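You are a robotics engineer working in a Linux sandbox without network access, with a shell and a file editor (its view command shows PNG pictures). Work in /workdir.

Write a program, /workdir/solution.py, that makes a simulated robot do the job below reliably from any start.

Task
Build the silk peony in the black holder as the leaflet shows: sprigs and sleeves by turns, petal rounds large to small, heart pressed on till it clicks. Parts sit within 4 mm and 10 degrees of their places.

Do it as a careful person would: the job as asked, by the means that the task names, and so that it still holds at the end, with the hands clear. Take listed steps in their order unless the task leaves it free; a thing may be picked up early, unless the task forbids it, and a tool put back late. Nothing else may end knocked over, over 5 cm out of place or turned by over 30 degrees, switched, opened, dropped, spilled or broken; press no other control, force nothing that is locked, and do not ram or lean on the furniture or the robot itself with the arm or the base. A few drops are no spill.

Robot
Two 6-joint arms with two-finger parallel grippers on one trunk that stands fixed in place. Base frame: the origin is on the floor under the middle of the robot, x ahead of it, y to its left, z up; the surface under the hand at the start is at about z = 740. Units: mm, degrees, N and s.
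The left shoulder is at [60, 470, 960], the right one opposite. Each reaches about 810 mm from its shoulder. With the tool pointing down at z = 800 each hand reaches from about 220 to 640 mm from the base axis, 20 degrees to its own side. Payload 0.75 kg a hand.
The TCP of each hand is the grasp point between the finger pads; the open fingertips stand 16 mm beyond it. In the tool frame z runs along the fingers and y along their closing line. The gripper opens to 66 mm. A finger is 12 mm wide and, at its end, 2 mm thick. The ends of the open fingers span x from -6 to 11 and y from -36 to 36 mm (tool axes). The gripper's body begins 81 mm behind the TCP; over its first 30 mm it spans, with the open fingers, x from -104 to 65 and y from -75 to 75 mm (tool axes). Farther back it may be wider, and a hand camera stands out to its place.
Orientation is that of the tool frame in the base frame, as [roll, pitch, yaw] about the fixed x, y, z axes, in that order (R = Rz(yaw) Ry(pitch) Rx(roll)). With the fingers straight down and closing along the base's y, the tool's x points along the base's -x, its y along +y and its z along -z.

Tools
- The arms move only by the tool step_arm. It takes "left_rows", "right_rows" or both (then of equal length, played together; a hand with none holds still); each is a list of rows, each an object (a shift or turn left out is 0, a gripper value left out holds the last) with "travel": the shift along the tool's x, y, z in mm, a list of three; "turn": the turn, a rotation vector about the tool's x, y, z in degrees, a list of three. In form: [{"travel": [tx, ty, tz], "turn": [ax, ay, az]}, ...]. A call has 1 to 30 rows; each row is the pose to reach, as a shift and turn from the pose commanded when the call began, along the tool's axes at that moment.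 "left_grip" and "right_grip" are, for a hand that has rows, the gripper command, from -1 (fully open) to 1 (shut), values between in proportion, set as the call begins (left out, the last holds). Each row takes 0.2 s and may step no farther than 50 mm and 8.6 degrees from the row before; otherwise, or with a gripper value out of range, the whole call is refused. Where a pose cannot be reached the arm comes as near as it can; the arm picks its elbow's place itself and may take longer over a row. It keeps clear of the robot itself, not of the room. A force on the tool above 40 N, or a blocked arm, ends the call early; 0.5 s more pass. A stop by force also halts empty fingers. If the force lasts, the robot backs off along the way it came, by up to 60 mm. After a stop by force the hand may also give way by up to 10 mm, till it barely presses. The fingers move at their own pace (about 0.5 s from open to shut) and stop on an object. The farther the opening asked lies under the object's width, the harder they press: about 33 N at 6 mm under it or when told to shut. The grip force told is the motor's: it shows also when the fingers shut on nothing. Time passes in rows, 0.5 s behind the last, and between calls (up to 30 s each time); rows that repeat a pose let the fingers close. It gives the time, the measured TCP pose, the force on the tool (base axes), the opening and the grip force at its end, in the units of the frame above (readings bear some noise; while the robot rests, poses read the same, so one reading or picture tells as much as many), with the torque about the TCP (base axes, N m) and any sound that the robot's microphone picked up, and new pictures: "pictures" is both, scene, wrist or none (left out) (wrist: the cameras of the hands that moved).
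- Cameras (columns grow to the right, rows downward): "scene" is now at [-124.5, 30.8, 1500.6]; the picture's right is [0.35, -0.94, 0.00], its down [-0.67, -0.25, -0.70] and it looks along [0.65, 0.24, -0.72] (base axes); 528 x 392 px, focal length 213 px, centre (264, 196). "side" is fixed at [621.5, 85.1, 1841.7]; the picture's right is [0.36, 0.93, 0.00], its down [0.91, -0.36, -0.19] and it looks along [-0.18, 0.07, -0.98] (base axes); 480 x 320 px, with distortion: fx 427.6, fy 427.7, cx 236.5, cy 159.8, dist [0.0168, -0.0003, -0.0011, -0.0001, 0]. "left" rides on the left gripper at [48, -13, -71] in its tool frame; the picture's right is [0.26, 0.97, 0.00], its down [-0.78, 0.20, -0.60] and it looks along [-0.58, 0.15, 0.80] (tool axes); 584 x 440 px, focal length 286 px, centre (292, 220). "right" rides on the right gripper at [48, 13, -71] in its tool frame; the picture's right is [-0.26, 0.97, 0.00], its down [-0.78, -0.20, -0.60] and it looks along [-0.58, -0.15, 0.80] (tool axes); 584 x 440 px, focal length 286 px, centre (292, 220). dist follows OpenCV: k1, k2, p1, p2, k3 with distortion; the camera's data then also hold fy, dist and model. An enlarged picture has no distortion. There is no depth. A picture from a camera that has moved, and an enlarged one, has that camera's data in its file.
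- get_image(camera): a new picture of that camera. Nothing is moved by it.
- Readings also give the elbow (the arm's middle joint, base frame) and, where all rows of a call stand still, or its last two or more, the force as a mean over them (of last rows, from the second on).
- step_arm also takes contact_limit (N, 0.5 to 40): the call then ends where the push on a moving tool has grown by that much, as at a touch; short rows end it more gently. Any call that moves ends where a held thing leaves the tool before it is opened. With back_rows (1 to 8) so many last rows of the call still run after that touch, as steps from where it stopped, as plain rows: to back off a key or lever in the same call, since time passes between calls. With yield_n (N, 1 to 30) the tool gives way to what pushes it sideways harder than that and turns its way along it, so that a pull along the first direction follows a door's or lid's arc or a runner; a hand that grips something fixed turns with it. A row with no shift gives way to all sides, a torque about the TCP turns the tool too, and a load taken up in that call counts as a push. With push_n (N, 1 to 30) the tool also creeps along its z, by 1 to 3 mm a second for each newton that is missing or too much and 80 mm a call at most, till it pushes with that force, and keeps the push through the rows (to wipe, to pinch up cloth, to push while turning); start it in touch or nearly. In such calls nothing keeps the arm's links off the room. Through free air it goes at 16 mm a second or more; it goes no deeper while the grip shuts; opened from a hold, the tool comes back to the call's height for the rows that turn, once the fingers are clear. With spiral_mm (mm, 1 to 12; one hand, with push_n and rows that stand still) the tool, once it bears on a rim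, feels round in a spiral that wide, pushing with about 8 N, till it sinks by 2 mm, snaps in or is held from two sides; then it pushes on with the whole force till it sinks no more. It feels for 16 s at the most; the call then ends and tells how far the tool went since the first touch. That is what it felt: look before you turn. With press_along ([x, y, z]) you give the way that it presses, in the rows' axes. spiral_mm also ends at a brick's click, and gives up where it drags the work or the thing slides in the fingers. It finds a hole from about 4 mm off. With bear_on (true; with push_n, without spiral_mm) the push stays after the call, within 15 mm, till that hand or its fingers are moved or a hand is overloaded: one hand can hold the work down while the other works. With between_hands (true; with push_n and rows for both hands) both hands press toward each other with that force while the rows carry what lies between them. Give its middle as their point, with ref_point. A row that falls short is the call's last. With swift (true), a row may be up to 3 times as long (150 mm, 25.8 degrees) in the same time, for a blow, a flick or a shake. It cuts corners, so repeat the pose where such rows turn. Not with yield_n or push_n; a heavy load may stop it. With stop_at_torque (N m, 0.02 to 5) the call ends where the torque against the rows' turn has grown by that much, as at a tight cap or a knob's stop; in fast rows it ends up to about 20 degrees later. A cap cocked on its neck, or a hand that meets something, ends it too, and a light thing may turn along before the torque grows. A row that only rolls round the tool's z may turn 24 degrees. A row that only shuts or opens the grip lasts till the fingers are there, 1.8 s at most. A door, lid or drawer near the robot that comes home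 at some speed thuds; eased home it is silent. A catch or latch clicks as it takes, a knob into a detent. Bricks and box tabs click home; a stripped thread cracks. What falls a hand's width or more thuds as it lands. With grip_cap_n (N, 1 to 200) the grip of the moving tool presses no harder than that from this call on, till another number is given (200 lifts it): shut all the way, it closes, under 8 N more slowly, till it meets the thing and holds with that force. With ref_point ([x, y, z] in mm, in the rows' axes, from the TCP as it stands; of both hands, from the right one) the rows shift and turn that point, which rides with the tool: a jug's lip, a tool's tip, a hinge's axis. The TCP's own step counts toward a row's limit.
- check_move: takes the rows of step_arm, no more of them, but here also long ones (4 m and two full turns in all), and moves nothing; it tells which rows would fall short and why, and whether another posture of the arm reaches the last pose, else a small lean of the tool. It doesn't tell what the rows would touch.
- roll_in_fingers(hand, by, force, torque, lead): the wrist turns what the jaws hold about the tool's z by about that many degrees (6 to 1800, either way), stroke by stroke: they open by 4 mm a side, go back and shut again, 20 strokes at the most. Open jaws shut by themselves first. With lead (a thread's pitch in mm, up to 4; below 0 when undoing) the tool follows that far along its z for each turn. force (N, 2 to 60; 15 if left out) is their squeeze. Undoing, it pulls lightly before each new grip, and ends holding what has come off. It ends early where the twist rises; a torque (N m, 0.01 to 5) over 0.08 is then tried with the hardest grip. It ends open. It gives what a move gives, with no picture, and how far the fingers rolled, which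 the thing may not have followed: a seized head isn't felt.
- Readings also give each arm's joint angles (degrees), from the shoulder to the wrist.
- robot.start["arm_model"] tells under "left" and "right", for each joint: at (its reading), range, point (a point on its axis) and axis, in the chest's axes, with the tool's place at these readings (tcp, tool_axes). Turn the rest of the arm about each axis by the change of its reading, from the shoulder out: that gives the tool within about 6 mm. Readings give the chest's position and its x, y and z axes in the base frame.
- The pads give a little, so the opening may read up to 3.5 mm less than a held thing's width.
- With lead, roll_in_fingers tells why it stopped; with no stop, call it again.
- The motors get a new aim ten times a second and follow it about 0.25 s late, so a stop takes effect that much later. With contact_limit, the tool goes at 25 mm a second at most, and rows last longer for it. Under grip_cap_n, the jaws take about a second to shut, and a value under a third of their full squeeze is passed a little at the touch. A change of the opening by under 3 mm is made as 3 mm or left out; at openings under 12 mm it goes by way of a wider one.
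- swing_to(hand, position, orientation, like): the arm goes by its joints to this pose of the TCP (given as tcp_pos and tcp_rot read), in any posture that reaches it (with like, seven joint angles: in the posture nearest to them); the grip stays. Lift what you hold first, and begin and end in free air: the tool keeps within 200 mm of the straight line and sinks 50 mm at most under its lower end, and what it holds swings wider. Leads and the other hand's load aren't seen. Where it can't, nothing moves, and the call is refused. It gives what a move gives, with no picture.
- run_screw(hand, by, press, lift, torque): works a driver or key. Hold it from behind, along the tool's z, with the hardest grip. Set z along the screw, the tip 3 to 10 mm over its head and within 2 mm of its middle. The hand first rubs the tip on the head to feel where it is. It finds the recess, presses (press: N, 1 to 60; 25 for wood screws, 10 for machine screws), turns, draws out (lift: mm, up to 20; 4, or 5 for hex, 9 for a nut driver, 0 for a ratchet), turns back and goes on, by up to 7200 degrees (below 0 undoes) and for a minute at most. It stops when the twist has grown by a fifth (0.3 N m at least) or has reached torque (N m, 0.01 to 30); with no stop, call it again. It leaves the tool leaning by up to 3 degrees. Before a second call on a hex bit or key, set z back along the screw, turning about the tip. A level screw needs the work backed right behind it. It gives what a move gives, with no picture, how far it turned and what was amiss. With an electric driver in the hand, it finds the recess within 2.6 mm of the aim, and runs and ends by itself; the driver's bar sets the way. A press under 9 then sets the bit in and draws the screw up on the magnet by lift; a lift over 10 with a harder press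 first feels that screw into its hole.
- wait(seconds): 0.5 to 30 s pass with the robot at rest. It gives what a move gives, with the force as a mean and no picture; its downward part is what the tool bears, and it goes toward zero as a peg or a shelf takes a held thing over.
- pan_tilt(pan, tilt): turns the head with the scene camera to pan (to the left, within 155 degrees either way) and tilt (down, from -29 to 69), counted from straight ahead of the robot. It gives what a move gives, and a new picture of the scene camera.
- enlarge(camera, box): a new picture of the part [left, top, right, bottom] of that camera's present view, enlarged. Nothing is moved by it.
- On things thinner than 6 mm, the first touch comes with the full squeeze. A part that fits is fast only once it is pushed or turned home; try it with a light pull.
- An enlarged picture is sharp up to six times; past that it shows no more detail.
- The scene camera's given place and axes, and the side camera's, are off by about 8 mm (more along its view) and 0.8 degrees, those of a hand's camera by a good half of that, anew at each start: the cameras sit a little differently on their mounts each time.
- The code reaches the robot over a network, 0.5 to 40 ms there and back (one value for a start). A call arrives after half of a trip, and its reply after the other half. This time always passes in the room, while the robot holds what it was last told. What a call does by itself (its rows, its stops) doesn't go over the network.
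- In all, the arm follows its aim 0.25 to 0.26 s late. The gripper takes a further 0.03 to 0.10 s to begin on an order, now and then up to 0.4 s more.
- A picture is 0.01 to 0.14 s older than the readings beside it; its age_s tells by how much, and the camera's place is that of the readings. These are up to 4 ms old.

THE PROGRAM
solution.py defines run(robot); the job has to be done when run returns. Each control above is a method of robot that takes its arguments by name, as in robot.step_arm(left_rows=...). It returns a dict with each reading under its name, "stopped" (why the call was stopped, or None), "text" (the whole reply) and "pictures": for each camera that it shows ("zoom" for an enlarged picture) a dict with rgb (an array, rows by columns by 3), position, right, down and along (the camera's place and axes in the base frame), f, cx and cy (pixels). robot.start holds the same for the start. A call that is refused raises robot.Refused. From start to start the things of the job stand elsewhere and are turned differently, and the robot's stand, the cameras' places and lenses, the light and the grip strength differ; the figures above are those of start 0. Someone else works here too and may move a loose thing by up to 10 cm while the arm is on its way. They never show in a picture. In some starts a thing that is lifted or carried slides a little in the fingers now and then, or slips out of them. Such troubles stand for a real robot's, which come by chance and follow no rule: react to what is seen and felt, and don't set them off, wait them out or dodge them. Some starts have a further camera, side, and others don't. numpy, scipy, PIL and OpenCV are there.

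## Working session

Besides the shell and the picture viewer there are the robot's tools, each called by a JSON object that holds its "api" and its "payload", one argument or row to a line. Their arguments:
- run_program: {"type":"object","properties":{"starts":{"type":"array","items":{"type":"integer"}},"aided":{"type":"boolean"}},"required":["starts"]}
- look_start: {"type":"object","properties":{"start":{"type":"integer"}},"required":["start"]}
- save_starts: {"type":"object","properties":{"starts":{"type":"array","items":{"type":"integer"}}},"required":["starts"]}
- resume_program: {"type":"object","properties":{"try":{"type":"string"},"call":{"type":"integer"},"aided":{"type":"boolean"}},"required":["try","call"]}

Start 0 reads:
time: 0.0
left_tcp_pos: [346.3, 235.2, 1038.1]
left_tcp_rot: [179.6, -0.5, -180.0]
left_wrist_force: [-0.1, 0.1, 0.6]
left_ft_torque: [0.0, -0.02, 0.0]
left_gripper_width: 66.0
left_grip_force: 0.1
left_joint angles: [39.4, 2.6, 0.0, 91.0, 0.0, 87.0, 39.3]
left_elbow: [117.0, 424.1, 1257.1]
right_tcp_pos: [342.7, -88.2, 1008.1]
right_tcp_rot: [-179.3, -0.5, -179.9]
right_wrist_force: [-0.4, -0.5, -0.8]
right_ft_torque: [0.02, 0.01, 0.0]
right_gripper_width: 66.0
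right_grip_force: 0.0
right_joint angles: [53.5, 24.3, 0.0, 65.8, 0.0, 90.7, 53.3]
right_elbow: [166.0, -327.1, 1209.0]
chest position: [-0.0, 0.0, 960.0]
chest axes: [[1.0, 0.0004, 0.0], [-0.0004, 1.0, 0.0], [0.0, 0.0, 1.0]]
head pan, tilt: [20.4, 45.7]
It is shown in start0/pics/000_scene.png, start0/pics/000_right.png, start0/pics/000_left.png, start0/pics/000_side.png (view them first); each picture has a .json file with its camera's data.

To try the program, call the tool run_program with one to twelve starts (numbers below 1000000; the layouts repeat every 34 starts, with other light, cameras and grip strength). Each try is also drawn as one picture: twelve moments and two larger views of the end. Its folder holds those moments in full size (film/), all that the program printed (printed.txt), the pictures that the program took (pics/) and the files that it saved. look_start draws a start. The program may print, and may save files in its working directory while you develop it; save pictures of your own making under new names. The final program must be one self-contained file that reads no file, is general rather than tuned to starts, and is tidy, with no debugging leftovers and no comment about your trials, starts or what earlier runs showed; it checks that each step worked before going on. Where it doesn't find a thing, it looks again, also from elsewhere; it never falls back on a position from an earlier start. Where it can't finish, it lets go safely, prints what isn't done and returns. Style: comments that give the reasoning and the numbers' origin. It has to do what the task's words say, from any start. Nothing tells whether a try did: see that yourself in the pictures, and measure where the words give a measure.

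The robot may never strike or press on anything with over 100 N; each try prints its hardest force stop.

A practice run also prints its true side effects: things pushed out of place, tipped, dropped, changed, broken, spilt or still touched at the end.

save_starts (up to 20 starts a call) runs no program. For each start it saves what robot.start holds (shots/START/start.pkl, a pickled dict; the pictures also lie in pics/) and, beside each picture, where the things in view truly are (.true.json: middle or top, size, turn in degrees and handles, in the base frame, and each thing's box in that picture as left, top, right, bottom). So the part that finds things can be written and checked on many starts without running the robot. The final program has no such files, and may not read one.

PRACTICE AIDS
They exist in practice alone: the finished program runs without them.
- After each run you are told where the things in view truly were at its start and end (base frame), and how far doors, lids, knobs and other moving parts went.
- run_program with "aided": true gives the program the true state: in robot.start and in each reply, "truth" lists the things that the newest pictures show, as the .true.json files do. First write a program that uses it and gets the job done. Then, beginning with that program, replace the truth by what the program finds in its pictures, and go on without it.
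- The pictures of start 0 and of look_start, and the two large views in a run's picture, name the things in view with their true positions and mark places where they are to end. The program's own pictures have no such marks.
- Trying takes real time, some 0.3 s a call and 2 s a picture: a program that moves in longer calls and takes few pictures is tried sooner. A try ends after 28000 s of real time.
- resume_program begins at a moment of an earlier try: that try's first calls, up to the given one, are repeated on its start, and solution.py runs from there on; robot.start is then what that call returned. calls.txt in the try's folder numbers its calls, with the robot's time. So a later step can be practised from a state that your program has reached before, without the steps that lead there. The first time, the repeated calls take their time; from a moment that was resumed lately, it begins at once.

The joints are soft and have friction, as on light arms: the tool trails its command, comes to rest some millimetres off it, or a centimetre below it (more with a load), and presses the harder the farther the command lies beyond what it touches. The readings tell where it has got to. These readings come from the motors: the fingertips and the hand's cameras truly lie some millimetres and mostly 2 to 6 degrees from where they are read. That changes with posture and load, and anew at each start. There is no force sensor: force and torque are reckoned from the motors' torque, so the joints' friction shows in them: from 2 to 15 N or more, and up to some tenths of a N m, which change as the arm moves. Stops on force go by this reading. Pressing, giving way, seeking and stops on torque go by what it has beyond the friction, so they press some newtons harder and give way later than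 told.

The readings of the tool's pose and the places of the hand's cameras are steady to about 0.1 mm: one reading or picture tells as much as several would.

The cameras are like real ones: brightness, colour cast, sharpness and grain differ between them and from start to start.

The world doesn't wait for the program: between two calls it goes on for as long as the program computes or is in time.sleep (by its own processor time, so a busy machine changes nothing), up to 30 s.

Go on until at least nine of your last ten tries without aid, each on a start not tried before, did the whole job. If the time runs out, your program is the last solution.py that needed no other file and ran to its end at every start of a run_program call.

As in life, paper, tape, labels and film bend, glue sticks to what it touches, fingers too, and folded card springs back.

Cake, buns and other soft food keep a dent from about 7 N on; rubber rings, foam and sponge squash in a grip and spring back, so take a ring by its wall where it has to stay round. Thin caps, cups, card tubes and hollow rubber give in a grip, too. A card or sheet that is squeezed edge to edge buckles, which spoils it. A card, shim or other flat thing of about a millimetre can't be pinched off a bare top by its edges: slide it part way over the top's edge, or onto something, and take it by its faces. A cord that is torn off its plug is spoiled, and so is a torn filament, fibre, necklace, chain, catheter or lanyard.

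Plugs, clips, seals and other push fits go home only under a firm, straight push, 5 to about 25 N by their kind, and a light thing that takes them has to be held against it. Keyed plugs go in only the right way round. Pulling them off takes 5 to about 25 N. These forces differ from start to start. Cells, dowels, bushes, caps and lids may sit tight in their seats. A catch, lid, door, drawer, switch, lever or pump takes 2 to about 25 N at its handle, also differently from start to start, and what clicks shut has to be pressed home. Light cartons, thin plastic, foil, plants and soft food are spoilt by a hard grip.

```bash
cd /workdir; ls -laR . | head -50; cat start0/pics/*.json; nproc; free -g; python3 -c "import numpy, scipy, cv2, PIL; print(numpy.__version__, scipy.__version__, cv2.__version__, PIL.__version__)"; python3 --version; pip list 2>/dev/null
```

```text
.:
total 16
drwxr-xr-x  4 agent agent 4096 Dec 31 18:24 .
drwxr-xr-x 22 root  root  4096 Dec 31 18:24 ..
drwxr-xr-x  2 agent agent 4096 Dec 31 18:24 pics
drwxr-xr-x  3 agent agent 4096 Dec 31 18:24 start0

./pics:
total 8
drwxr-xr-x 2 agent agent 4096 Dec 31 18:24 .
drwxr-xr-x 4 agent agent 4096 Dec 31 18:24 ..

./start0:
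total 12
drwxr-xr-x 3 agent agent 4096 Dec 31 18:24 .
drwxr-xr-x 4 agent agent 4096 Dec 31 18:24 ..
drwxr-xr-x 2 agent agent 4096 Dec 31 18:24 pics

./start0/pics:
total 1280
drwxr-xr-x 2 agent agent   4096 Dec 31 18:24 .
drwxr-xr-x 3 agent agent   4096 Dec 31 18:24 ..
-rw-r--r-- 1 agent agent    196 Jan  1  1970 000_left.json
-rw-r--r-- 1 agent agent 417345 Jan  1  1970 000_left.png
-rw-r--r-- 1 agent agent    196 Jan  1  1970 000_right.json
-rw-r--r-- 1 agent agent 304204 Jan  1  1970 000_right.png
-rw-r--r-- 1 agent agent    194 Jan  1  1970 000_scene.json
-rw-r--r-- 1 agent agent 319843 Jan  1  1970 000_scene.png
-rw-r--r-- 1 agent agent    274 Jan  1  1970 000_side.json
-rw-r--r-- 1 agent agent 234040 Jan  1  1970 000_side.png
{"position": [299.1, 221.2, 1109.1], "right": [-0.2566, 0.9665, 0.0075], "down": [0.7809, 0.2027, 0.5909], "along": [0.5696, 0.1575, -0.8066], "f": 285.9, "cx": 292.0, "cy": 220.0, "age_s": 0.029}{"position": [294.7, -74.6, 1079.2], "right": [0.2524, 0.9674, -0.0164], "down": [0.7821, -0.194, 0.5922], "along": [0.5698, -0.1623, -0.8056], "f": 285.9, "cx": 292.0, "cy": 220.0, "age_s": 0.03}{"position": [-124.5, 30.8, 1500.6], "right": [0.3495, -0.9369, 0.0], "down": [-0.6702, -0.25, -0.6989], "along": [0.6548, 0.2443, -0.7153], "f": 212.6, "cx": 264.0, "cy": 196.0, "age_s": 0.037}{"position": [621.5, 85.1, 1841.7], "right": [0.3638, 0.9315, 0.0], "down": [0.9148, -0.3573, -0.1886], "along": [-0.1757, 0.0686, -0.9821], "f": 427.6, "cx": 236.5, "cy": 159.8, "fy": 427.7, "dist": [0.0168, -0.0003, -0.0011, -0.0001, 0], "model": "radial", "age_s": 0.033}2
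               total        used        free      shared  buff/cache   available
Mem:               3           0           3           0           0           3
Swap:              0           0           0
2.3.5 1.16.1 4.12.0 12.3.0
Python 3.13.15
```

View /workdir/start0/pics/000_scene.png

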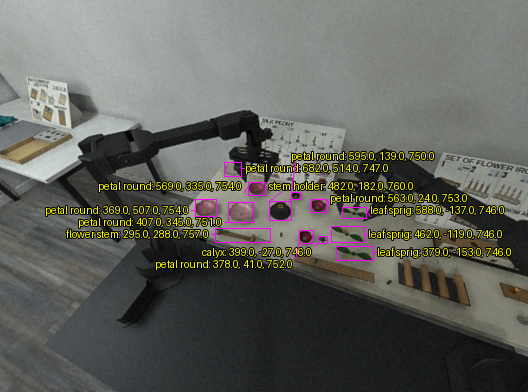

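View /workdir/start0/pics/000_right.png

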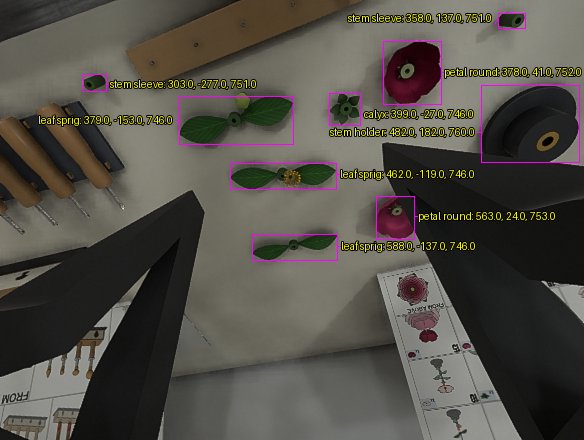

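View /workdir/start0/pics/000_left.png

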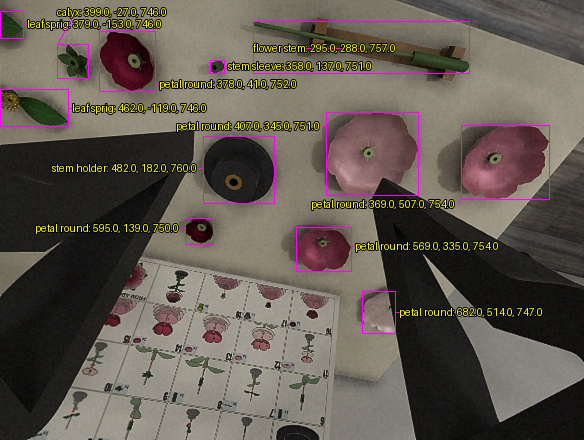

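View /workdir/start0/pics/000_side.png

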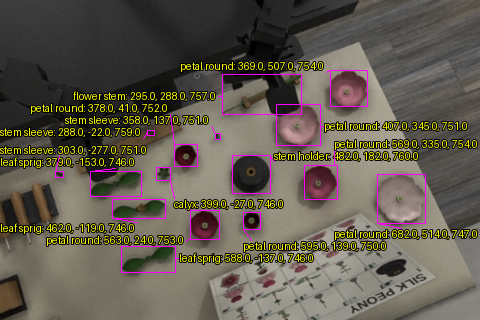

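{"api": "save_starts", "payload": {
  "starts": [0,1,2,3,4,5,6,7,8,9,10,11,12,13,14,15,16,17,18,19]
}}

```text
shots/0: start.pkl, pics/000_scene.true.json, pics/000_right.true.json, pics/000_left.true.json, pics/000_side.true.json
shots/1: start.pkl, pics/000_scene.true.json, pics/000_right.true.json, pics/000_left.true.json, pics/000_side.true.json
shots/2: start.pkl, pics/000_scene.true.json, pics/000_right.true.json, pics/000_left.true.json, pics/000_side.true.json
shots/3: start.pkl, pics/000_scene.true.json, pics/000_right.true.json, pics/000_left.true.json, pics/000_side.true.json
shots/4: start.pkl, pics/000_scene.true.json, pics/000_right.true.json, pics/000_left.true.json, pics/000_side.true.json
shots/5: start.pkl, pics/000_scene.true.json, pics/000_right.true.json, pics/000_left.true.json, pics/000_side.true.json
shots/6: start.pkl, pics/000_scene.true.json, pics/000_right.true.json, pics/000_left.true.json, pics/000_side.true.json
shots/7: start.pkl, pics/000_scene.true.json, pics/000_right.true.json, pics/000_left.true.json, pics/000_side.true.json
shots/8: start.pkl, pics/000_scene.true.json, pics/000_right.true.json, pics/000_left.true.json, pics/000_side.true.json
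shots/9: start.pkl, pics/000_scene.true.json, pics/000_right.true.json, pics/000_left.true.json, pics/000_side.true.json
shots/10: start.pkl, pics/000_scene.true.json, pics/000_right.true.json, pics/000_left.true.json, pics/000_side.true.json
shots/11: start.pkl, pics/000_scene.true.json, pics/000_right.true.json, pics/000_left.true.json, pics/000_side.true.json
shots/12: start.pkl, pics/000_scene.true.json, pics/000_right.true.json, pics/000_left.true.json, pics/000_side.true.json
shots/13: start.pkl, pics/000_scene.true.json, pics/000_right.true.json, pics/000_left.true.json, pics/000_side.true.json
shots/14: start.pkl, pics/000_scene.true.json, pics/000_right.true.json, pics/000_left.true.json, pics/000_side.true.json
shots/15: start.pkl, pics/000_scene.true.json, pics/000_right.true.json, pics/000_left.true.json, pics/000_side.true.json
shots/16: start.pkl, pics/000_scene.true.json, pics/000_right.true.json, pics/000_left.true.json, pics/000_side.true.json
shots/17: start.pkl, pics/000_scene.true.json, pics/000_right.true.json, pics/000_left.true.json, pics/000_side.true.json
shots/18: start.pkl, pics/000_scene.true.json, pics/000_right.true.json, pics/000_left.true.json, pics/000_side.true.json
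shots/19: start.pkl, pics/000_scene.true.json, pics/000_right.true.json, pics/000_left.true.json, pics/000_side.true.json
```

{"api": "look_start", "payload": {
  "start": 1
}}

```text
time: 0.0
left_tcp_pos: [323.1, 145.3, 1003.6]
left_tcp_rot: [179.5, -0.4, -180.0]
left_wrist_force: [-0.4, -0.7, 0.0]
left_ft_torque: [0.04, 0.04, -0.05]
left_gripper_width: 66.0
left_grip_force: 0.1
left_joint angles: [51.0, 12.4, 0.0, 84.7, 0.0, 83.6, 50.9]
left_elbow: [137.0, 375.0, 1240.1]
right_tcp_pos: [322.2, -145.1, 1001.1]
right_tcp_rot: [-179.6, -0.4, -179.9]
right_wrist_force: [0.0, 0.4, -0.4]
right_ft_torque: [-0.01, 0.05, -0.01]
right_gripper_width: 66.0
right_grip_force: 0.1
right_joint angles: [51.0, 12.3, 0.0, 85.2, 0.1, 83.1, 50.9]
right_elbow: [137.1, -375.0, 1240.1]
chest position: [-0.2, -0.0, 959.8]
chest axes: [[1.0, 0.0, 0.0], [0.0, 1.0, 0.0], [0.0, 0.0, 1.0]]
head pan, tilt: [8.3, 59.2]
pictures: runs/002_start1/pics/000_scene.png, runs/002_start1/pics/000_right.png, runs/002_start1/pics/000_left.png, runs/002_start1/pics/000_side.png
```

```bash
cd /workdir; ls shots/0 shots/0/pics; python3 - <<'E'
import pickle, json
d=pickle.load(open('shots/0/start.pkl','rb'))
for k,v in d.items():
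    if k=='pictures':
        for c,p in v.items(): print(c,{a:(b.shape if a=='rgb' else b) for a,b in p.items()})
    else: print(k,repr(v))
print(open('shots/0/pics/000_side.true.json').read())
E
```

```text
shots/0:
pics
start.pkl

shots/0/pics:
000_left.json
000_left.png
000_left.true.json
000_right.json
000_right.png
000_right.true.json
000_scene.json
000_scene.png
000_scene.true.json
000_side.json
000_side.png
000_side.true.json
stopped None
text 'time: 0.0\nleft_tcp_pos: [346.3, 235.2, 1038.1]\nleft_tcp_rot: [179.6, -0.5, -180.0]\nleft_wrist_force: [-0.1, 0.1, 0.6]\nleft_ft_torque: [0.0, -0.02, 0.0]\nleft_gripper_width: 66.0\nleft_grip_force: 0.1\nleft_joint angles: [39.4, 2.6, 0.0, 91.0, 0.0, 87.0, 39.3]\nleft_elbow: [117.0, 424.1, 1257.1]\nright_tcp_pos: [342.7, -88.2, 1008.1]\nright_tcp_rot: [-179.3, -0.5, -179.9]\nright_wrist_force: [-0.4, -0.5, -0.8]\nright_ft_torque: [0.02, 0.01, 0.0]\nright_gripper_width: 66.0\nright_grip_force: 0.0\nright_joint angles: [53.5, 24.3, 0.0, 65.8, 0.0, 90.7, 53.3]\nright_elbow: [166.0, -327.1, 1209.0]\nchest position: [-0.0, 0.0, 960.0]\nchest axes: [[1.0, 0.0004, 0.0], [-0.0004, 1.0, 0.0], [0.0, 0.0, 1.0]]\nhead pan, tilt: [20.4, 45.7]'
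time 0.0
left_tcp_pos [346.3, 235.2, 1038.1]
left_tcp_rot [179.6, -0.5, -180.0]
left_wrist_force [-0.1, 0.1, 0.6]
left_ft_torque [0.0, -0.02, 0.0]
left_gripper_width 66.0
left_grip_force 0.1
left_joint angles [39.4, 2.6, 0.0, 91.0, 0.0, 87.0, 39.3]
left_elbow [117.0, 424.1, 1257.1]
right_tcp_pos [342.7, -88.2, 1008.1]
right_tcp_rot [-179.3, -0.5, -179.9]
right_wrist_force [-0.4, -0.5, -0.8]
right_ft_torque [0.02, 0.01, 0.0]
right_gripper_width 66.0
right_grip_force 0.0
right_joint angles [53.5, 24.3, 0.0, 65.8, 0.0, 90.7, 53.3]
right_elbow [166.0, -327.1, 1209.0]
chest position [-0.0, 0.0, 960.0]
chest axes [[1.0, 0.0004, 0.0], [-0.0004, 1.0, 0.0], [0.0, 0.0, 1.0]]
head pan, tilt [20.4, 45.7]
scene {'position': array([-124.5,   30.8, 1500.6]), 'right': array([ 0.3495, -0.9369,  0.    ]), 'down': array([-0.6702, -0.25  , -0.6989]), 'along': array([ 0.6548,  0.2443, -0.7153]), 'f': 212.6, 'cx': 264.0, 'cy': 196.0, 'age_s': 0.037, 'rgb': (392, 528, 3)}
right {'position': array([ 294.7,  -74.6, 1079.2]), 'right': array([ 0.2524,  0.9674, -0.0164]), 'down': array([ 0.7821, -0.194 ,  0.5922]), 'along': array([ 0.5698, -0.1623, -0.8056]), 'f': 285.9, 'cx': 292.0, 'cy': 220.0, 'age_s': 0.03, 'rgb': (440, 584, 3)}
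left {'position': array([ 299.1,  221.2, 1109.1]), 'right': array([-0.2566,  0.9665,  0.0075]), 'down': array([0.7809, 0.2027, 0.5909]), 'along': array([ 0.5696,  0.1575, -0.8066]), 'f': 285.9, 'cx': 292.0, 'cy': 220.0, 'age_s': 0.029, 'rgb': (440, 584, 3)}
side {'position': array([ 621.5,   85.1, 1841.7]), 'right': array([0.3638, 0.9315, 0.    ]), 'down': array([ 0.9148, -0.3573, -0.1886]), 'along': array([-0.1757,  0.0686, -0.9821]), 'f': 427.6, 'cx': 236.5, 'cy': 159.8, 'fy': 427.7, 'dist': array([ 0.0168, -0.0003, -0.0011, -0.0001,  0.    ]), 'model': 'radial', 'age_s': 0.033, 'rgb': (320, 480, 3)}
arm_model {'left': {'at': [39.39, 2.65, 0.0, 91.0, -0.01, 87.02, 39.28], 'range': [[-175.0, 175.0], [-104.0, 70.0], [0.0, 0.0], [2.0, 178.0], [-175.0, 175.0], [-105.0, 126.0], [-175.0, 175.0]], 'point': [[60.0, 470.0, -48.0], [60.0, 470.0, 0.0], [60.0, 470.0, 0.0], [116.7, 423.5, 296.9], [270.9, 296.8, 284.2], [348.1, 233.5, 277.9], [347.1, 234.3, 173.1]], 'axis': [[0.0, 0.0, -1.0], [0.6346, 0.7729, 0.0], [0.0, 0.0, 0.0], [0.6346, 0.7729, 0.0], [-0.7713, 0.6333, 0.0636], [0.6346, 0.7729, 0.0001], [0.0089, -0.0074, 0.9999]], 'slides': [False, False, False, False, False, False, False], 'tcp': [346.4, 235.0, 78.1], 'tool_axes': [[-1.0, 0.001, 0.0081], [0.0011, 1.0, 0.0074], [-0.0081, 0.0074, -0.9999]]}, 'right': {'at': [53.5, 24.35, 0.0, 65.84, 0.01, 90.7, 53.33], 'range': [[-175.0, 175.0], [-104.0, 70.0], [0.0, 0.0], [2.0, 178.0], [-175.0, 175.0], [-105.0, 126.0], [-175.0, 175.0]], 'point': [[60.0, -470.0, -48.1], [60.0, -470.0, 0.0], [60.0, -470.0, 0.0], [165.8, -327.0, 248.8], [284.8, -166.2, 248.1], [344.3, -85.8, 247.8], [343.3, -87.1, 143.1]], 'axis': [[0.0, 0.0, 1.0], [-0.8038, 0.5949, 0.0], [0.0, 0.0, 0.0], [-0.8038, 0.5949, 0.0], [0.5949, 0.8038, -0.0032], [-0.8038,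 0.5949, 0.0001], [-0.0093, -0.0124, -0.9999]], 'slides': [False, False, False, False, False, False, False], 'tcp': [342.5, -88.3, 48.1], 'tool_axes': [[-1.0, -0.0021, 0.0085], [-0.0022, 0.9999, -0.0124], [-0.0085, -0.0124, -0.9999]]}}
{"time_s": 0.0, "things": [{"name": "stem holder", "centre": [482.0, 182.0, 760.0], "size": [100.0, 100.0, 40.0], "yaw": -54.0, "tilt": 0, "foot_top_z": [740.0, 780.0], "box": [232, 155, 270, 193]}, {"name": "flower stem", "centre": [295.0, 288.0, 757.0], "size": [11.0, 11.0, 236.0], "yaw": -175.0, "tilt": 90, "foot_top_z": [751.0, 764.0], "box": [222, 74, 301, 114]}, {"name": "leaf sprig", "centre": [379.0, -153.0, 746.0], "size": [140.0, 32.0, 12.0], "yaw": -90.0, "tilt": 0, "foot_top_z": [740.0, 752.0], "box": [90, 171, 141, 196]}, {"name": "stem sleeve", "centre": [358.0, 137.0, 751.0], "size": [11.0, 11.0, 22.0], "yaw": -123.0, "tilt": 0, "foot_top_z": [740.0, 762.0], "box": [215, 133, 220, 139]}, {"name": "leaf sprig", "centre": [462.0, -119.0, 746.0], "size": [140.0, 32.0, 12.0], "yaw": 79.0, "tilt": 0, "foot_top_z": [740.0, 752.0], "box": [112, 199, 165, 218]}, {"name": "stem sleeve", "centre": [288.0, -22.0, 759.0], "size": [11.0, 11.0, 22.0], "yaw": 35.0, "tilt": 0, "foot_top_z": [748.0, 770.0], "box": [147, 130, 154, 135]}, {"name": "leaf sprig", "centre": [588.0, -137.0, 746.0], "size": [140.0, 32.0, 12.0], "yaw": -90.0, "tilt": 0, "foot_top_z": [740.0, 752.0], "box": [121, 246, 175, 272]}, {"name": "stem sleeve", "centre": [303.0, -277.0, 751.0], "size": [11.0, 11.0, 22.0], "yaw": 98.0, "tilt": 0, "foot_top_z": [740.0, 762.0], "box": [55, 171, 63, 177]}, {"name": "calyx", "centre": [399.0, -27.0, 746.0], "size": [32.0, 32.0, 12.0], "yaw": -97.0, "tilt": 0, "foot_top_z": [740.0, 752.0], "box": [156, 167, 170, 180]}, {"name": "petal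 round", "centre": [682.0, 514.0, 747.0], "size": [122.0, 116.0, 13.0], "yaw": -161.0, "tilt": 0, "foot_top_z": [740.0, 753.0], "box": [377, 174, 425, 223]}, {"name": "petal round", "centre": [407.0, 345.0, 751.0], "size": [112.0, 107.0, 23.0], "yaw": -70.0, "tilt": 0, "foot_top_z": [740.0, 763.0], "box": [276, 104, 320, 145]}, {"name": "petal round", "centre": [369.0, 507.0, 754.0], "size": [98.0, 93.0, 28.0], "yaw": 34.0, "tilt": 0, "foot_top_z": [740.0, 768.0], "box": [330, 70, 367, 106]}, {"name": "petal round", "centre": [569.0, 335.0, 754.0], "size": [84.0, 80.0, 29.0], "yaw": -9.0, "tilt": 0, "foot_top_z": [740.0, 769.0], "box": [304, 165, 337, 199]}, {"name": "petal round", "centre": [563.0, 24.0, 753.0], "size": [70.0, 67.0, 27.0], "yaw": 1.0, "tilt": 0, "foot_top_z": [740.0, 767.0], "box": [190, 210, 219, 239]}, {"name": "petal round", "centre": [378.0, 41.0, 752.0], "size": [56.0, 53.0, 23.0], "yaw": -158.0, "tilt": 0, "foot_top_z": [740.0, 763.0], "box": [174, 144, 197, 166]}, {"name": "petal round", "centre": [595.0, 139.0, 750.0], "size": [42.0, 40.0, 19.0], "yaw": 92.0, "tilt": 0, "foot_top_z": [740.0, 759.0], "box": [243, 212, 260, 229]}]}
```

{"api": "save_starts", "payload": {
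  "starts": [20,21,22,23,24,25,26,27,28,29,30,31,32,33]
}}

```text
shots/20: start.pkl, pics/000_scene.true.json, pics/000_right.true.json, pics/000_left.true.json, pics/000_side.true.json
shots/21: start.pkl, pics/000_scene.true.json, pics/000_right.true.json, pics/000_left.true.json, pics/000_side.true.json
shots/22: start.pkl, pics/000_scene.true.json, pics/000_right.true.json, pics/000_left.true.json, pics/000_side.true.json
shots/23: start.pkl, pics/000_scene.true.json, pics/000_right.true.json, pics/000_left.true.json, pics/000_side.true.json
shots/24: start.pkl, pics/000_scene.true.json, pics/000_right.true.json, pics/000_left.true.json, pics/000_side.true.json
shots/25: start.pkl, pics/000_scene.true.json, pics/000_right.true.json, pics/000_left.true.json, pics/000_side.true.json
shots/26: start.pkl, pics/000_scene.true.json, pics/000_right.true.json, pics/000_left.true.json, pics/000_side.true.json
shots/27: start.pkl, pics/000_scene.true.json, pics/000_right.true.json, pics/000_left.true.json, pics/000_side.true.json
shots/28: start.pkl, pics/000_scene.true.json, pics/000_right.true.json, pics/000_left.true.json, pics/000_side.true.json
shots/29: start.pkl, pics/000_scene.true.json, pics/000_right.true.json, pics/000_left.true.json, pics/000_side.true.json
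shots/30: start.pkl, pics/000_scene.true.json, pics/000_right.true.json, pics/000_left.true.json, pics/000_side.true.json
shots/31: start.pkl, pics/000_scene.true.json, pics/000_right.true.json, pics/000_left.true.json, pics/000_side.true.json
shots/32: start.pkl, pics/000_scene.true.json, pics/000_right.true.json, pics/000_left.true.json, pics/000_side.true.json
shots/33: start.pkl, pics/000_scene.true.json, pics/000_right.true.json, pics/000_left.true.json, pics/000_side.true.json
```

```bash
cd /workdir; mkdir -p tools view; python3 - <<'E'
import pickle, json, glob, numpy as np, cv2
for s in range(34):
    d=pickle.load(open(f'shots/{s}/start.pkl','rb'))
    things={}
    for f in glob.glob(f'shots/{s}/pics/*.true.json'):
        for t in json.load(open(f))['things']:
            things[(t['name'],tuple(t['centre']))]=t
    print('==',s,list(d['pictures']),d['left_tcp_pos'],d['right_tcp_pos'],d['head pan, tilt'],d['chest position'])
    if s<8:
      for k in sorted(things):
        t=things[k]; print('   ',t['name'],t['centre'],t['size'],t['yaw'],t['tilt'],t['foot_top_z'],{a:b for a,b in t.items() if a not in('name','centre','size','yaw','tilt','foot_top_z','box')})
    else:
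        from collections import Counter
        print('   ',dict(Counter(k[0] for k in things)))
E
```

```text
== 0 ['scene', 'right', 'left', 'side'] [346.3, 235.2, 1038.1] [342.7, -88.2, 1008.1] [20.4, 45.7] [-0.0, 0.0, 960.0]
    calyx [399.0, -27.0, 746.0] [32.0, 32.0, 12.0] -97.0 0 [740.0, 752.0] {}
    flower stem [295.0, 288.0, 757.0] [11.0, 11.0, 236.0] -175.0 90 [751.0, 764.0] {}
    leaf sprig [379.0, -153.0, 746.0] [140.0, 32.0, 12.0] -90.0 0 [740.0, 752.0] {}
    leaf sprig [462.0, -119.0, 746.0] [140.0, 32.0, 12.0] 79.0 0 [740.0, 752.0] {}
    leaf sprig [588.0, -137.0, 746.0] [140.0, 32.0, 12.0] -90.0 0 [740.0, 752.0] {}
    petal round [369.0, 507.0, 754.0] [98.0, 93.0, 28.0] 34.0 0 [740.0, 768.0] {}
    petal round [378.0, 41.0, 752.0] [56.0, 53.0, 23.0] -158.0 0 [740.0, 763.0] {}
    petal round [407.0, 345.0, 751.0] [112.0, 107.0, 23.0] -70.0 0 [740.0, 763.0] {}
    petal round [563.0, 24.0, 753.0] [70.0, 67.0, 27.0] 1.0 0 [740.0, 767.0] {}
    petal round [569.0, 335.0, 754.0] [84.0, 80.0, 29.0] -9.0 0 [740.0, 769.0] {}
    petal round [595.0, 139.0, 750.0] [42.0, 40.0, 19.0] 92.0 0 [740.0, 759.0] {}
    petal round [682.0, 514.0, 747.0] [122.0, 116.0, 13.0] -161.0 0 [740.0, 753.0] {}
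    stem holder [482.0, 182.0, 760.0] [100.0, 100.0, 40.0] -54.0 0 [740.0, 780.0] {}
    stem sleeve [288.0, -22.0, 759.0] [11.0, 11.0, 22.0] 35.0 0 [748.0, 770.0] {}
    stem sleeve [303.0, -277.0, 751.0] [11.0, 11.0, 22.0] 98.0 0 [740.0, 762.0] {}
    stem sleeve [358.0, 137.0, 751.0] [11.0, 11.0, 22.0] -123.0 0 [740.0, 762.0] {}
== 1 ['scene', 'right', 'left', 'side'] [323.1, 145.3, 1003.6] [322.2, -145.1, 1001.1] [8.3, 59.2] [-0.2, -0.0, 959.8]
    calyx [470.0, -295.0, 746.0] [32.0, 32.0, 12.0] -174.0 0 [740.0, 752.0] {}
    flower stem [344.0, 223.0, 757.0] [11.0, 11.0, 236.0] 177.0 90 [751.0, 764.0] {}
    leaf sprig [451.0, -192.0, 746.0] [140.0, 32.0, 12.0] -89.0 0 [740.0, 752.0] {}
    leaf sprig [516.0, -160.0, 746.0] [140.0, 32.0, 12.0] 98.0 0 [740.0, 752.0] {}
    leaf sprig [621.0, -186.0, 746.0] [140.0, 32.0, 12.0] -88.0 0 [740.0, 752.0] {}
    petal round [445.0, 6.0, 752.0] [56.0, 53.0, 23.0] -20.0 0 [740.0, 763.0] {}
    petal round [473.0, 309.0, 751.0] [112.0, 107.0, 23.0] -87.0 0 [740.0, 763.0] {}
    petal round [516.0, 472.0, 754.0] [98.0, 93.0, 28.0] -66.0 0 [740.0, 768.0] {}
    petal round [527.0, 14.0, 750.0] [42.0, 40.0, 19.0] 42.0 0 [740.0, 759.0] {}
    petal round [614.0, 268.0, 754.0] [84.0, 80.0, 29.0] -10.0 0 [740.0, 769.0] {}
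    petal round [641.0, -38.0, 753.0] [70.0, 67.0, 27.0] 52.0 0 [740.0, 767.0] {}
    petal round [704.0, 463.0, 747.0] [122.0, 116.0, 13.0] -134.0 0 [740.0, 753.0] {}
    stem holder [510.0, 136.0, 760.0] [100.0, 100.0, 40.0] -111.0 0 [740.0, 780.0] {}
    stem sleeve [395.0, -293.0, 751.0] [11.0, 11.0, 22.0] -55.0 0 [740.0, 762.0] {}
    stem sleeve [413.0, 84.0, 751.0] [11.0, 11.0, 22.0] -35.0 0 [740.0, 762.0] {}
    stem sleeve [451.0, -75.0, 751.0] [11.0, 11.0, 22.0] 2.0 0 [740.0, 762.0] {}
== 2 ['scene', 'right', 'left', 'side'] [282.3, 67.4, 1074.1] [357.9, -216.0, 1036.5] [12.2, 53.4] [0.2, -0.0, 959.9]
    calyx [601.0, -247.0, 746.0] [32.0, 32.0, 12.0] 167.0 0 [740.0, 752.0] {}
    flower stem [299.0, 177.0, 757.0] [11.0, 11.0, 236.0] -175.0 90 [751.0, 764.0] {}
    leaf sprig [395.0, -233.0, 746.0] [140.0, 32.0, 12.0] -104.0 0 [740.0, 752.0] {}
    leaf sprig [464.0, -257.0, 746.0] [140.0, 32.0, 12.0] -94.0 0 [740.0, 752.0] {}
    leaf sprig [530.0, -243.0, 746.0] [140.0, 32.0, 12.0] -94.0 0 [740.0, 752.0] {}
    petal round [399.0, 401.0, 754.0] [98.0, 93.0, 28.0] 23.0 0 [740.0, 768.0] {}
    petal round [403.0, 17.0, 752.0] [56.0, 53.0, 23.0] -49.0 0 [740.0, 763.0] {}
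    petal round [413.0, 229.0, 751.0] [112.0, 107.0, 23.0] -62.0 0 [740.0, 763.0] {}
    petal round [450.0, -77.0, 750.0] [42.0, 40.0, 19.0] 127.0 0 [740.0, 759.0] {}
    petal round [554.0, 214.0, 754.0] [84.0, 80.0, 29.0] -7.0 0 [740.0, 769.0] {}
    petal round [571.0, -114.0, 753.0] [70.0, 67.0, 27.0] 10.0 0 [740.0, 767.0] {}
    petal round [637.0, 402.0, 747.0] [122.0, 116.0, 13.0] -135.0 0 [740.0, 753.0] {}
    stem holder [520.0, 38.0, 760.0] [100.0, 100.0, 40.0] 12.0 0 [740.0, 780.0] {}
    stem sleeve [289.0, -112.0, 759.0] [11.0, 11.0, 22.0] 36.0 0 [748.0, 770.0] {}
    stem sleeve [322.0, -356.0, 751.0] [11.0, 11.0, 22.0] 168.0 0 [740.0, 762.0] {}
    stem sleeve [330.0, -140.0, 745.0] [11.0, 11.0, 22.0] 90.0 90 [738.0, 752.0] {}
== 3 ['scene', 'right', 'left', 'side'] [329.0, 131.3, 1014.7] [328.5, -131.2, 992.8] [6.9, 61.6] [-0.1, 0.2, 960.0]
    calyx [527.0, -138.0, 746.0] [32.0, 32.0, 12.0] 25.0 0 [740.0, 752.0] {}
    flower stem [296.0, 196.0, 757.0] [11.0, 11.0, 236.0] 179.0 90 [751.0, 764.0] {}
    leaf sprig [389.0, -217.0, 746.0] [140.0, 32.0, 12.0] -98.0 0 [740.0, 752.0] {}
    leaf sprig [461.0, -199.0, 746.0] [140.0, 32.0, 12.0] -91.0 0 [740.0, 752.0] {}
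    leaf sprig [608.0, -135.0, 746.0] [140.0, 32.0, 12.0] -76.0 0 [740.0, 752.0] {}
    petal round [387.0, -30.0, 752.0] [56.0, 53.0, 23.0] 49.0 0 [740.0, 763.0] {}
    petal round [414.0, 275.0, 751.0] [112.0, 107.0, 23.0] -69.0 0 [740.0, 763.0] {}
    petal round [483.0, 428.0, 754.0] [98.0, 93.0, 28.0] -6.0 0 [740.0, 768.0] {}
    petal round [546.0, -1.0, 750.0] [42.0, 40.0, 19.0] 46.0 0 [740.0, 759.0] {}
    petal round [563.0, 161.0, 753.0] [70.0, 67.0, 27.0] 121.0 0 [740.0, 767.0] {}
    petal round [569.0, 282.0, 754.0] [84.0, 80.0, 29.0] -22.0 0 [740.0, 769.0] {}
    petal round [640.0, 450.0, 747.0] [122.0, 116.0, 13.0] -13.0 0 [740.0, 753.0] {}
    stem holder [418.0, 118.0, 760.0] [100.0, 100.0, 40.0] -52.0 0 [740.0, 780.0] {}
    stem sleeve [272.0, -200.0, 751.0] [11.0, 11.0, 22.0] 63.0 0 [740.0, 762.0] {}
    stem sleeve [306.0, 37.0, 751.0] [11.0, 11.0, 22.0] -178.0 0 [740.0, 762.0] {}
    stem sleeve [344.0, -110.0, 745.0] [11.0, 11.0, 22.0] 97.0 90 [738.0, 752.0] {}
== 4 ['scene', 'right', 'left', 'side'] [332.3, 123.3, 1010.3] [314.0, -164.4, 1087.6] [3.5, 45.8] [0.0, 0.0, 959.9]
    calyx [515.0, -287.0, 746.0] [32.0, 32.0, 12.0] 101.0 0 [740.0, 752.0] {}
    flower stem [297.0, 224.0, 757.0] [11.0, 11.0, 236.0] 177.0 90 [751.0, 764.0] {}
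    leaf sprig [386.0, -178.0, 746.0] [140.0, 32.0, 12.0] -93.0 0 [740.0, 752.0] {}
    leaf sprig [456.0, -165.0, 746.0] [140.0, 32.0, 12.0] -102.0 0 [740.0, 752.0] {}
    leaf sprig [564.0, -180.0, 746.0] [140.0, 32.0, 12.0] -120.0 0 [740.0, 752.0] {}
    petal round [351.0, 449.0, 754.0] [98.0, 93.0, 28.0] 124.0 0 [740.0, 768.0] {}
    petal round [393.0, -40.0, 752.0] [56.0, 53.0, 23.0] 35.0 0 [740.0, 763.0] {}
    petal round [440.0, 230.0, 751.0] [112.0, 107.0, 23.0] -157.0 0 [740.0, 763.0] {}
    petal round [537.0, 58.0, 750.0] [42.0, 40.0, 19.0] 43.0 0 [740.0, 759.0] {}
    petal round [541.0, 423.0, 747.0] [122.0, 116.0, 13.0] 75.0 0 [740.0, 753.0] {}
    petal round [572.0, -31.0, 753.0] [70.0, 67.0, 27.0] -76.0 0 [740.0, 767.0] {}
    petal round [604.0, 208.0, 754.0] [84.0, 80.0, 29.0] 1.0 0 [740.0, 769.0] {}
    stem holder [424.0, 68.0, 760.0] [100.0, 100.0, 40.0] 2.0 0 [740.0, 780.0] {}
    stem sleeve [264.0, -45.0, 751.0] [11.0, 11.0, 22.0] 112.0 0 [740.0, 762.0] {}
    stem sleeve [320.0, 81.0, 751.0] [11.0, 11.0, 22.0] 26.0 0 [740.0, 762.0] {}
    stem sleeve [343.0, -292.0, 751.0] [11.0, 11.0, 22.0] 167.0 0 [740.0, 762.0] {}
== 5 ['scene', 'right', 'left', 'side'] [348.0, 61.6, 960.8] [371.2, -192.4, 1017.5] [13.9, 60.5] [0.2, 0.1, 960.0]
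    calyx [419.0, -311.0, 746.0] [32.0, 32.0, 12.0] -42.0 0 [740.0, 752.0] {}
    flower stem [302.0, 209.0, 757.0] [11.0, 11.0, 236.0] 179.0 90 [751.0, 764.0] {}
    leaf sprig [394.0, -190.0, 746.0] [140.0, 32.0, 12.0] -90.0 0 [740.0, 752.0] {}
    leaf sprig [450.0, -192.0, 746.0] [140.0, 32.0, 12.0] -94.0 0 [740.0, 752.0] {}
    leaf sprig [594.0, -199.0, 746.0] [140.0, 32.0, 12.0] -70.0 0 [740.0, 752.0] {}
    petal round [399.0, -36.0, 752.0] [56.0, 53.0, 23.0] -4.0 0 [740.0, 763.0] {}
    petal round [428.0, 322.0, 751.0] [112.0, 107.0, 23.0] -49.0 0 [740.0, 763.0] {}
    petal round [446.0, 511.0, 754.0] [98.0, 93.0, 28.0] 47.0 0 [740.0, 768.0] {}
    petal round [471.0, -62.0, 750.0] [42.0, 40.0, 19.0] 115.0 0 [740.0, 759.0] {}
    petal round [577.0, -48.0, 753.0] [70.0, 67.0, 27.0] -75.0 0 [740.0, 767.0] {}
    petal round [590.0, 253.0, 754.0] [84.0, 80.0, 29.0] -70.0 0 [740.0, 769.0] {}
    petal round [713.0, 428.0, 747.0] [122.0, 116.0, 13.0] 82.0 0 [740.0, 753.0] {}
    stem holder [493.0, 100.0, 760.0] [100.0, 100.0, 40.0] 69.0 0 [740.0, 780.0] {}
    stem sleeve [274.0, -251.0, 751.0] [11.0, 11.0, 22.0] -12.0 0 [740.0, 762.0] {}
    stem sleeve [284.0, -46.0, 751.0] [11.0, 11.0, 22.0] -44.0 0 [740.0, 762.0] {}
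    stem sleeve [325.0, 62.0, 751.0] [11.0, 11.0, 22.0] 164.0 0 [740.0, 762.0] {}
== 6 ['scene', 'right', 'left', 'side'] [324.6, 142.5, 1028.7] [334.8, -115.9, 1039.4] [0.1, 57.0] [0.0, -0.2, 960.0]
    calyx [626.0, -263.0, 746.0] [32.0, 32.0, 12.0] -115.0 0 [740.0, 752.0] {}
    flower stem [299.0, 229.0, 757.0] [11.0, 11.0, 236.0] 175.0 90 [751.0, 764.0] {}
    leaf sprig [400.0, -208.0, 746.0] [140.0, 32.0, 12.0] -91.0 0 [740.0, 752.0] {}
    leaf sprig [455.0, -210.0, 746.0] [140.0, 32.0, 12.0] -92.0 0 [740.0, 752.0] {}
    leaf sprig [535.0, -206.0, 746.0] [140.0, 32.0, 12.0] 93.0 0 [740.0, 752.0] {}
    petal round [385.0, -30.0, 752.0] [56.0, 53.0, 23.0] 44.0 0 [740.0, 763.0] {}
    petal round [415.0, 444.0, 754.0] [98.0, 93.0, 28.0] 31.0 0 [740.0, 768.0] {}
    petal round [426.0, 299.0, 751.0] [112.0, 107.0, 23.0] -82.0 0 [740.0, 763.0] {}
    petal round [469.0, -31.0, 750.0] [42.0, 40.0, 19.0] 49.0 0 [740.0, 759.0] {}
    petal round [562.0, 243.0, 754.0] [84.0, 80.0, 29.0] 108.0 0 [740.0, 769.0] {}
    petal round [569.0, 10.0, 753.0] [70.0, 67.0, 27.0] -64.0 0 [740.0, 767.0] {}
    petal round [637.0, 433.0, 747.0] [122.0, 116.0, 13.0] -119.0 0 [740.0, 753.0] {}
    stem holder [405.0, 145.0, 760.0] [100.0, 100.0, 40.0] -88.0 0 [740.0, 780.0] {}
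    stem sleeve [301.0, -14.0, 759.0] [11.0, 11.0, 22.0] 137.0 0 [748.0, 770.0] {}
    stem sleeve [307.0, -314.0, 751.0] [11.0, 11.0, 22.0] -56.0 0 [740.0, 762.0] {}
    stem sleeve [360.0, -101.0, 751.0] [11.0, 11.0, 22.0] 137.0 0 [740.0, 762.0] {}
== 7 ['scene', 'right', 'left', 'side'] [281.1, 71.5, 1045.8] [424.7, -299.3, 1048.6] [-0.3, 53.3] [-0.1, -0.1, 960.0]
    calyx [488.0, -188.0, 746.0] [32.0, 32.0, 12.0] -152.0 0 [740.0, 752.0] {}
    flower stem [298.0, 63.0, 757.0] [11.0, 11.0, 236.0] 178.0 90 [751.0, 764.0] {}
    leaf sprig [399.0, -318.0, 746.0] [140.0, 32.0, 12.0] -86.0 0 [740.0, 752.0] {}
    leaf sprig [464.0, -329.0, 746.0] [140.0, 32.0, 12.0] -92.0 0 [740.0, 752.0] {}
    leaf sprig [557.0, -301.0, 746.0] [140.0, 32.0, 12.0] -107.0 0 [740.0, 752.0] {}
    petal round [372.0, 359.0, 754.0] [98.0, 93.0, 28.0] -57.0 0 [740.0, 768.0] {}
    petal round [386.0, -135.0, 752.0] [56.0, 53.0, 23.0] 17.0 0 [740.0, 763.0] {}
    petal round [413.0, 195.0, 751.0] [112.0, 107.0, 23.0] -65.0 0 [740.0, 763.0] {}
    petal round [478.0, -68.0, 750.0] [42.0, 40.0, 19.0] 67.0 0 [740.0, 759.0] {}
    petal round [588.0, -58.0, 753.0] [70.0, 67.0, 27.0] 32.0 0 [740.0, 767.0] {}
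    petal round [600.0, 58.0, 754.0] [84.0, 80.0, 29.0] -7.0 0 [740.0, 769.0] {}
    petal round [645.0, 329.0, 747.0] [122.0, 116.0, 13.0] 90.0 0 [740.0, 753.0] {}
    stem holder [442.0, 44.0, 760.0] [100.0, 100.0, 40.0] 5.0 0 [740.0, 780.0] {}
    stem sleeve [263.0, -137.0, 751.0] [11.0, 11.0, 22.0] 54.0 0 [740.0, 762.0] {}
    stem sleeve [307.0, -401.0, 751.0] [11.0, 11.0, 22.0] 155.0 0 [740.0, 762.0] {}
    stem sleeve [367.0, -58.0, 751.0] [11.0, 11.0, 22.0] 52.0 0 [740.0, 762.0] {}
== 8 ['scene', 'right', 'left', 'side'] [275.0, 93.3, 1084.3] [360.9, -211.3, 1064.0] [9.3, 56.5] [0.0, 0.0, 960.0]
    {'stem holder': 1, 'flower stem': 1, 'leaf sprig': 3, 'stem sleeve': 3, 'calyx': 1, 'petal round': 7}
== 9 ['scene', 'right', 'left', 'side'] [372.3, 191.1, 1024.5] [385.2, -162.1, 985.2] [9.7, 45.7] [-0.0, -0.1, 959.9]
    {'stem holder': 1, 'flower stem': 1, 'leaf sprig': 3, 'stem sleeve': 2, 'calyx': 1, 'petal round': 7, 'stamen ring': 1}
== 10 ['scene', 'right', 'left', 'side'] [265.3, 117.2, 1081.9] [340.0, -98.8, 1020.7] [9.8, 56.4] [0.0, -0.0, 960.0]
    {'stem holder': 1, 'flower stem': 1, 'leaf sprig': 3, 'stem sleeve': 3, 'calyx': 1, 'petal round': 7}
== 11 ['scene', 'right', 'left', 'side'] [332.9, 120.3, 1000.8] [367.3, -199.3, 1044.8] [-2.2, 51.1] [-0.1, 0.1, 959.7]
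    {'stem holder': 1, 'flower stem': 1, 'leaf sprig': 3, 'stem sleeve': 3, 'calyx': 1, 'petal round': 7}
== 12 ['scene', 'right', 'left', 'side'] [314.2, 163.5, 1071.9] [333.7, -119.1, 1004.5] [17.4, 55.2] [-0.1, -0.0, 960.1]
    {'stem holder': 1, 'flower stem': 1, 'leaf sprig': 3, 'stem sleeve': 2, 'calyx': 1, 'petal round': 7, 'stamen ring': 1}
== 13 ['scene', 'right', 'left', 'side'] [377.8, 179.9, 1005.7] [276.5, -87.6, 1073.1] [-0.1, 53.7] [-0.1, -0.1, 959.9]
    {'stem holder': 1, 'flower stem': 1, 'leaf sprig': 3, 'stem sleeve': 3, 'calyx': 1, 'petal round': 7}
== 14 ['scene', 'right', 'left', 'side'] [279.2, 77.4, 1060.3] [384.0, -221.1, 1033.3] [-3.7, 49.7] [0.1, -0.2, 960.0]
    {'stem holder': 1, 'flower stem': 1, 'leaf sprig': 3, 'stem sleeve': 3, 'calyx': 1, 'petal round': 7}
== 15 ['scene', 'right', 'left', 'side'] [322.2, 148.0, 1060.9] [328.4, -132.4, 1005.3] [13.1, 50.9] [0.0, -0.0, 960.2]
    {'stem holder': 1, 'flower stem': 1, 'leaf sprig': 3, 'stem sleeve': 3, 'calyx': 1, 'petal round': 7}
== 16 ['scene', 'right', 'left', 'side'] [335.0, 115.4, 992.3] [380.9, -172.1, 996.7] [-6.8, 49.1] [-0.1, 0.1, 960.2]
    {'stem holder': 1, 'flower stem': 1, 'leaf sprig': 3, 'stem sleeve': 1, 'calyx': 1, 'petal round': 7, 'stamen ring': 1, 'flower heart': 1}
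== 17 ['scene', 'right', 'left', 'side'] [286.3, 50.3, 1056.9] [307.9, -175.8, 1060.2] [-2.0, 49.4] [-0.0, -0.1, 960.1]
    {'stem holder': 1, 'flower stem': 1, 'leaf sprig': 3, 'stem sleeve': 3, 'calyx': 1, 'petal round': 7}
== 18 ['scene', 'right', 'left', 'side'] [340.1, 98.7, 988.1] [480.2, -340.7, 995.0] [13.1, 40.8] [0.1, -0.0, 960.0]
    {'stem holder': 1, 'flower stem': 1, 'leaf sprig': 3, 'stem sleeve': 3, 'calyx': 1, 'petal round': 7}
== 19 ['scene', 'right', 'left', 'side'] [374.9, 301.0, 1087.1] [348.2, -59.9, 960.9] [23.5, 58.7] [-0.1, -0.1, 959.8]
    {'stem holder': 1, 'flower stem': 1, 'leaf sprig': 3, 'stem sleeve': 3, 'calyx': 1, 'petal round': 7}
== 20 ['scene', 'right', 'left', 'side'] [282.0, 67.8, 1058.3] [263.8, -120.9, 1090.5] [-0.6, 43.5] [0.2, -0.0, 960.1]
    {'stem holder': 1, 'flower stem': 1, 'leaf sprig': 3, 'stem sleeve': 3, 'calyx': 1, 'petal round': 7}
== 21 ['scene', 'right', 'left', 'side'] [373.3, 246.7, 1032.6] [341.9, -91.8, 1016.4] [17.3, 56.3] [0.0, 0.1, 960.1]
    {'stem holder': 1, 'flower stem': 1, 'leaf sprig': 3, 'stem sleeve': 3, 'calyx': 1, 'petal round': 7}
== 22 ['scene', 'right', 'left', 'side'] [321.7, 148.5, 1014.9] [266.9, -112.8, 1067.1] [9.8, 41.1] [0.1, 0.1, 959.9]
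    {'stem holder': 1, 'flower stem': 1, 'leaf sprig': 3, 'stem sleeve': 3, 'calyx': 1, 'petal round': 7}
== 23 ['scene', 'right', 'left', 'side'] [379.0, 177.0, 1000.8] [279.8, -76.5, 1042.6] [-0.5, 49.8] [0.1, -0.0, 960.0]
    {'stem holder': 1, 'flower stem': 1, 'leaf sprig': 3, 'stem sleeve': 3, 'calyx': 1, 'petal round': 7}
== 24 ['scene', 'right', 'left', 'side'] [371.7, 192.0, 1004.2] [343.0, -84.8, 1005.2] [10.2, 50.9] [-0.1, -0.0, 960.0]
    {'stem holder': 1, 'flower stem': 1, 'leaf sprig': 3, 'stem sleeve': 3, 'calyx': 1, 'petal round': 7}
== 25 ['scene', 'right', 'left', 'side'] [345.6, 77.5, 1007.9] [371.9, -191.5, 1031.8] [1.5, 45.4] [0.1, 0.1, 960.0]
    {'stem holder': 1, 'flower stem': 1, 'leaf sprig': 3, 'stem sleeve': 3, 'calyx': 1, 'petal round': 7}
== 26 ['scene', 'right', 'left', 'side'] [331.4, 124.9, 998.8] [264.4, -119.4, 1079.6] [6.7, 57.5] [-0.2, -0.1, 960.0]
    {'stem holder': 1, 'flower stem': 1, 'leaf sprig': 3, 'stem sleeve': 3, 'calyx': 1, 'petal round': 7}
== 27 ['scene', 'right', 'left', 'side'] [327.8, 134.1, 1007.2] [421.1, -271.7, 1015.5] [2.3, 50.2] [0.1, 0.0, 960.2]
    {'stem holder': 1, 'flower stem': 1, 'leaf sprig': 3, 'stem sleeve': 2, 'calyx': 1, 'petal round': 7, 'stamen ring': 1}
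== 28 ['scene', 'right', 'left', 'side'] [318.5, 155.0, 1032.9] [396.5, -132.3, 960.8] [7.0, 49.2] [0.1, 0.0, 960.0]
    {'stem holder': 1, 'flower stem': 1, 'leaf sprig': 3, 'stem sleeve': 3, 'calyx': 1, 'petal round': 7}
== 29 ['scene', 'right', 'left', 'side'] [348.6, 59.8, 959.5] [362.6, -208.3, 1035.3] [4.4, 49.2] [0.0, -0.1, 959.9]
    {'stem holder': 1, 'flower stem': 1, 'leaf sprig': 3, 'stem sleeve': 3, 'calyx': 1, 'petal round': 7}
== 30 ['scene', 'right', 'left', 'side'] [362.7, 208.6, 983.5] [344.9, -78.8, 985.8] [14.3, 48.6] [-0.0, 0.1, 960.0]
    {'stem holder': 1, 'flower stem': 1, 'leaf sprig': 3, 'stem sleeve': 3, 'calyx': 1, 'petal round': 7}
== 31 ['scene', 'right', 'left', 'side'] [345.1, 77.6, 999.7] [346.3, -234.5, 1068.8] [-1.9, 53.0] [0.1, -0.1, 959.8]
    {'stem holder': 1, 'flower stem': 1, 'leaf sprig': 3, 'stem sleeve': 3, 'calyx': 1, 'petal round': 7}
== 32 ['scene', 'right', 'left', 'side'] [282.0, 68.4, 1073.2] [363.4, -207.7, 1037.3] [4.1, 44.1] [0.0, 0.1, 960.1]
    {'stem holder': 1, 'flower stem': 1, 'leaf sprig': 3, 'stem sleeve': 3, 'calyx': 1, 'petal round': 7}
== 33 ['scene', 'right', 'left', 'side'] [270.6, 104.5, 1079.2] [337.6, -106.1, 1031.7] [2.8, 49.3] [-0.0, -0.0, 960.2]
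    {'stem holder': 1, 'flower stem': 1, 'leaf sprig': 3, 'stem sleeve': 3, 'calyx': 1, 'petal round': 7}
```

```bash
cd /workdir; python3 - <<'E'
import pickle, json, glob, numpy as np, cv2
for b in range(3):
    ims=[]
    for s in range(b*12,b*12+12):
        if s>33: ims.append(np.zeros((392,528,3),np.uint8)); continue
        d=pickle.load(open(f'shots/{s}/start.pkl','rb'))
        im=d['pictures']['scene']['rgb'][:,:,::-1].copy()
        cv2.putText(im,str(s),(5,25),0,0.9,(0,255,255),2)
        ims.append(im)
    cv2.imwrite(f'view/scenes{b}.png',np.vstack([np.hstack(ims[i*3:i*3+3]) for i in range(4)]))
E
```

```text
(no output)
```

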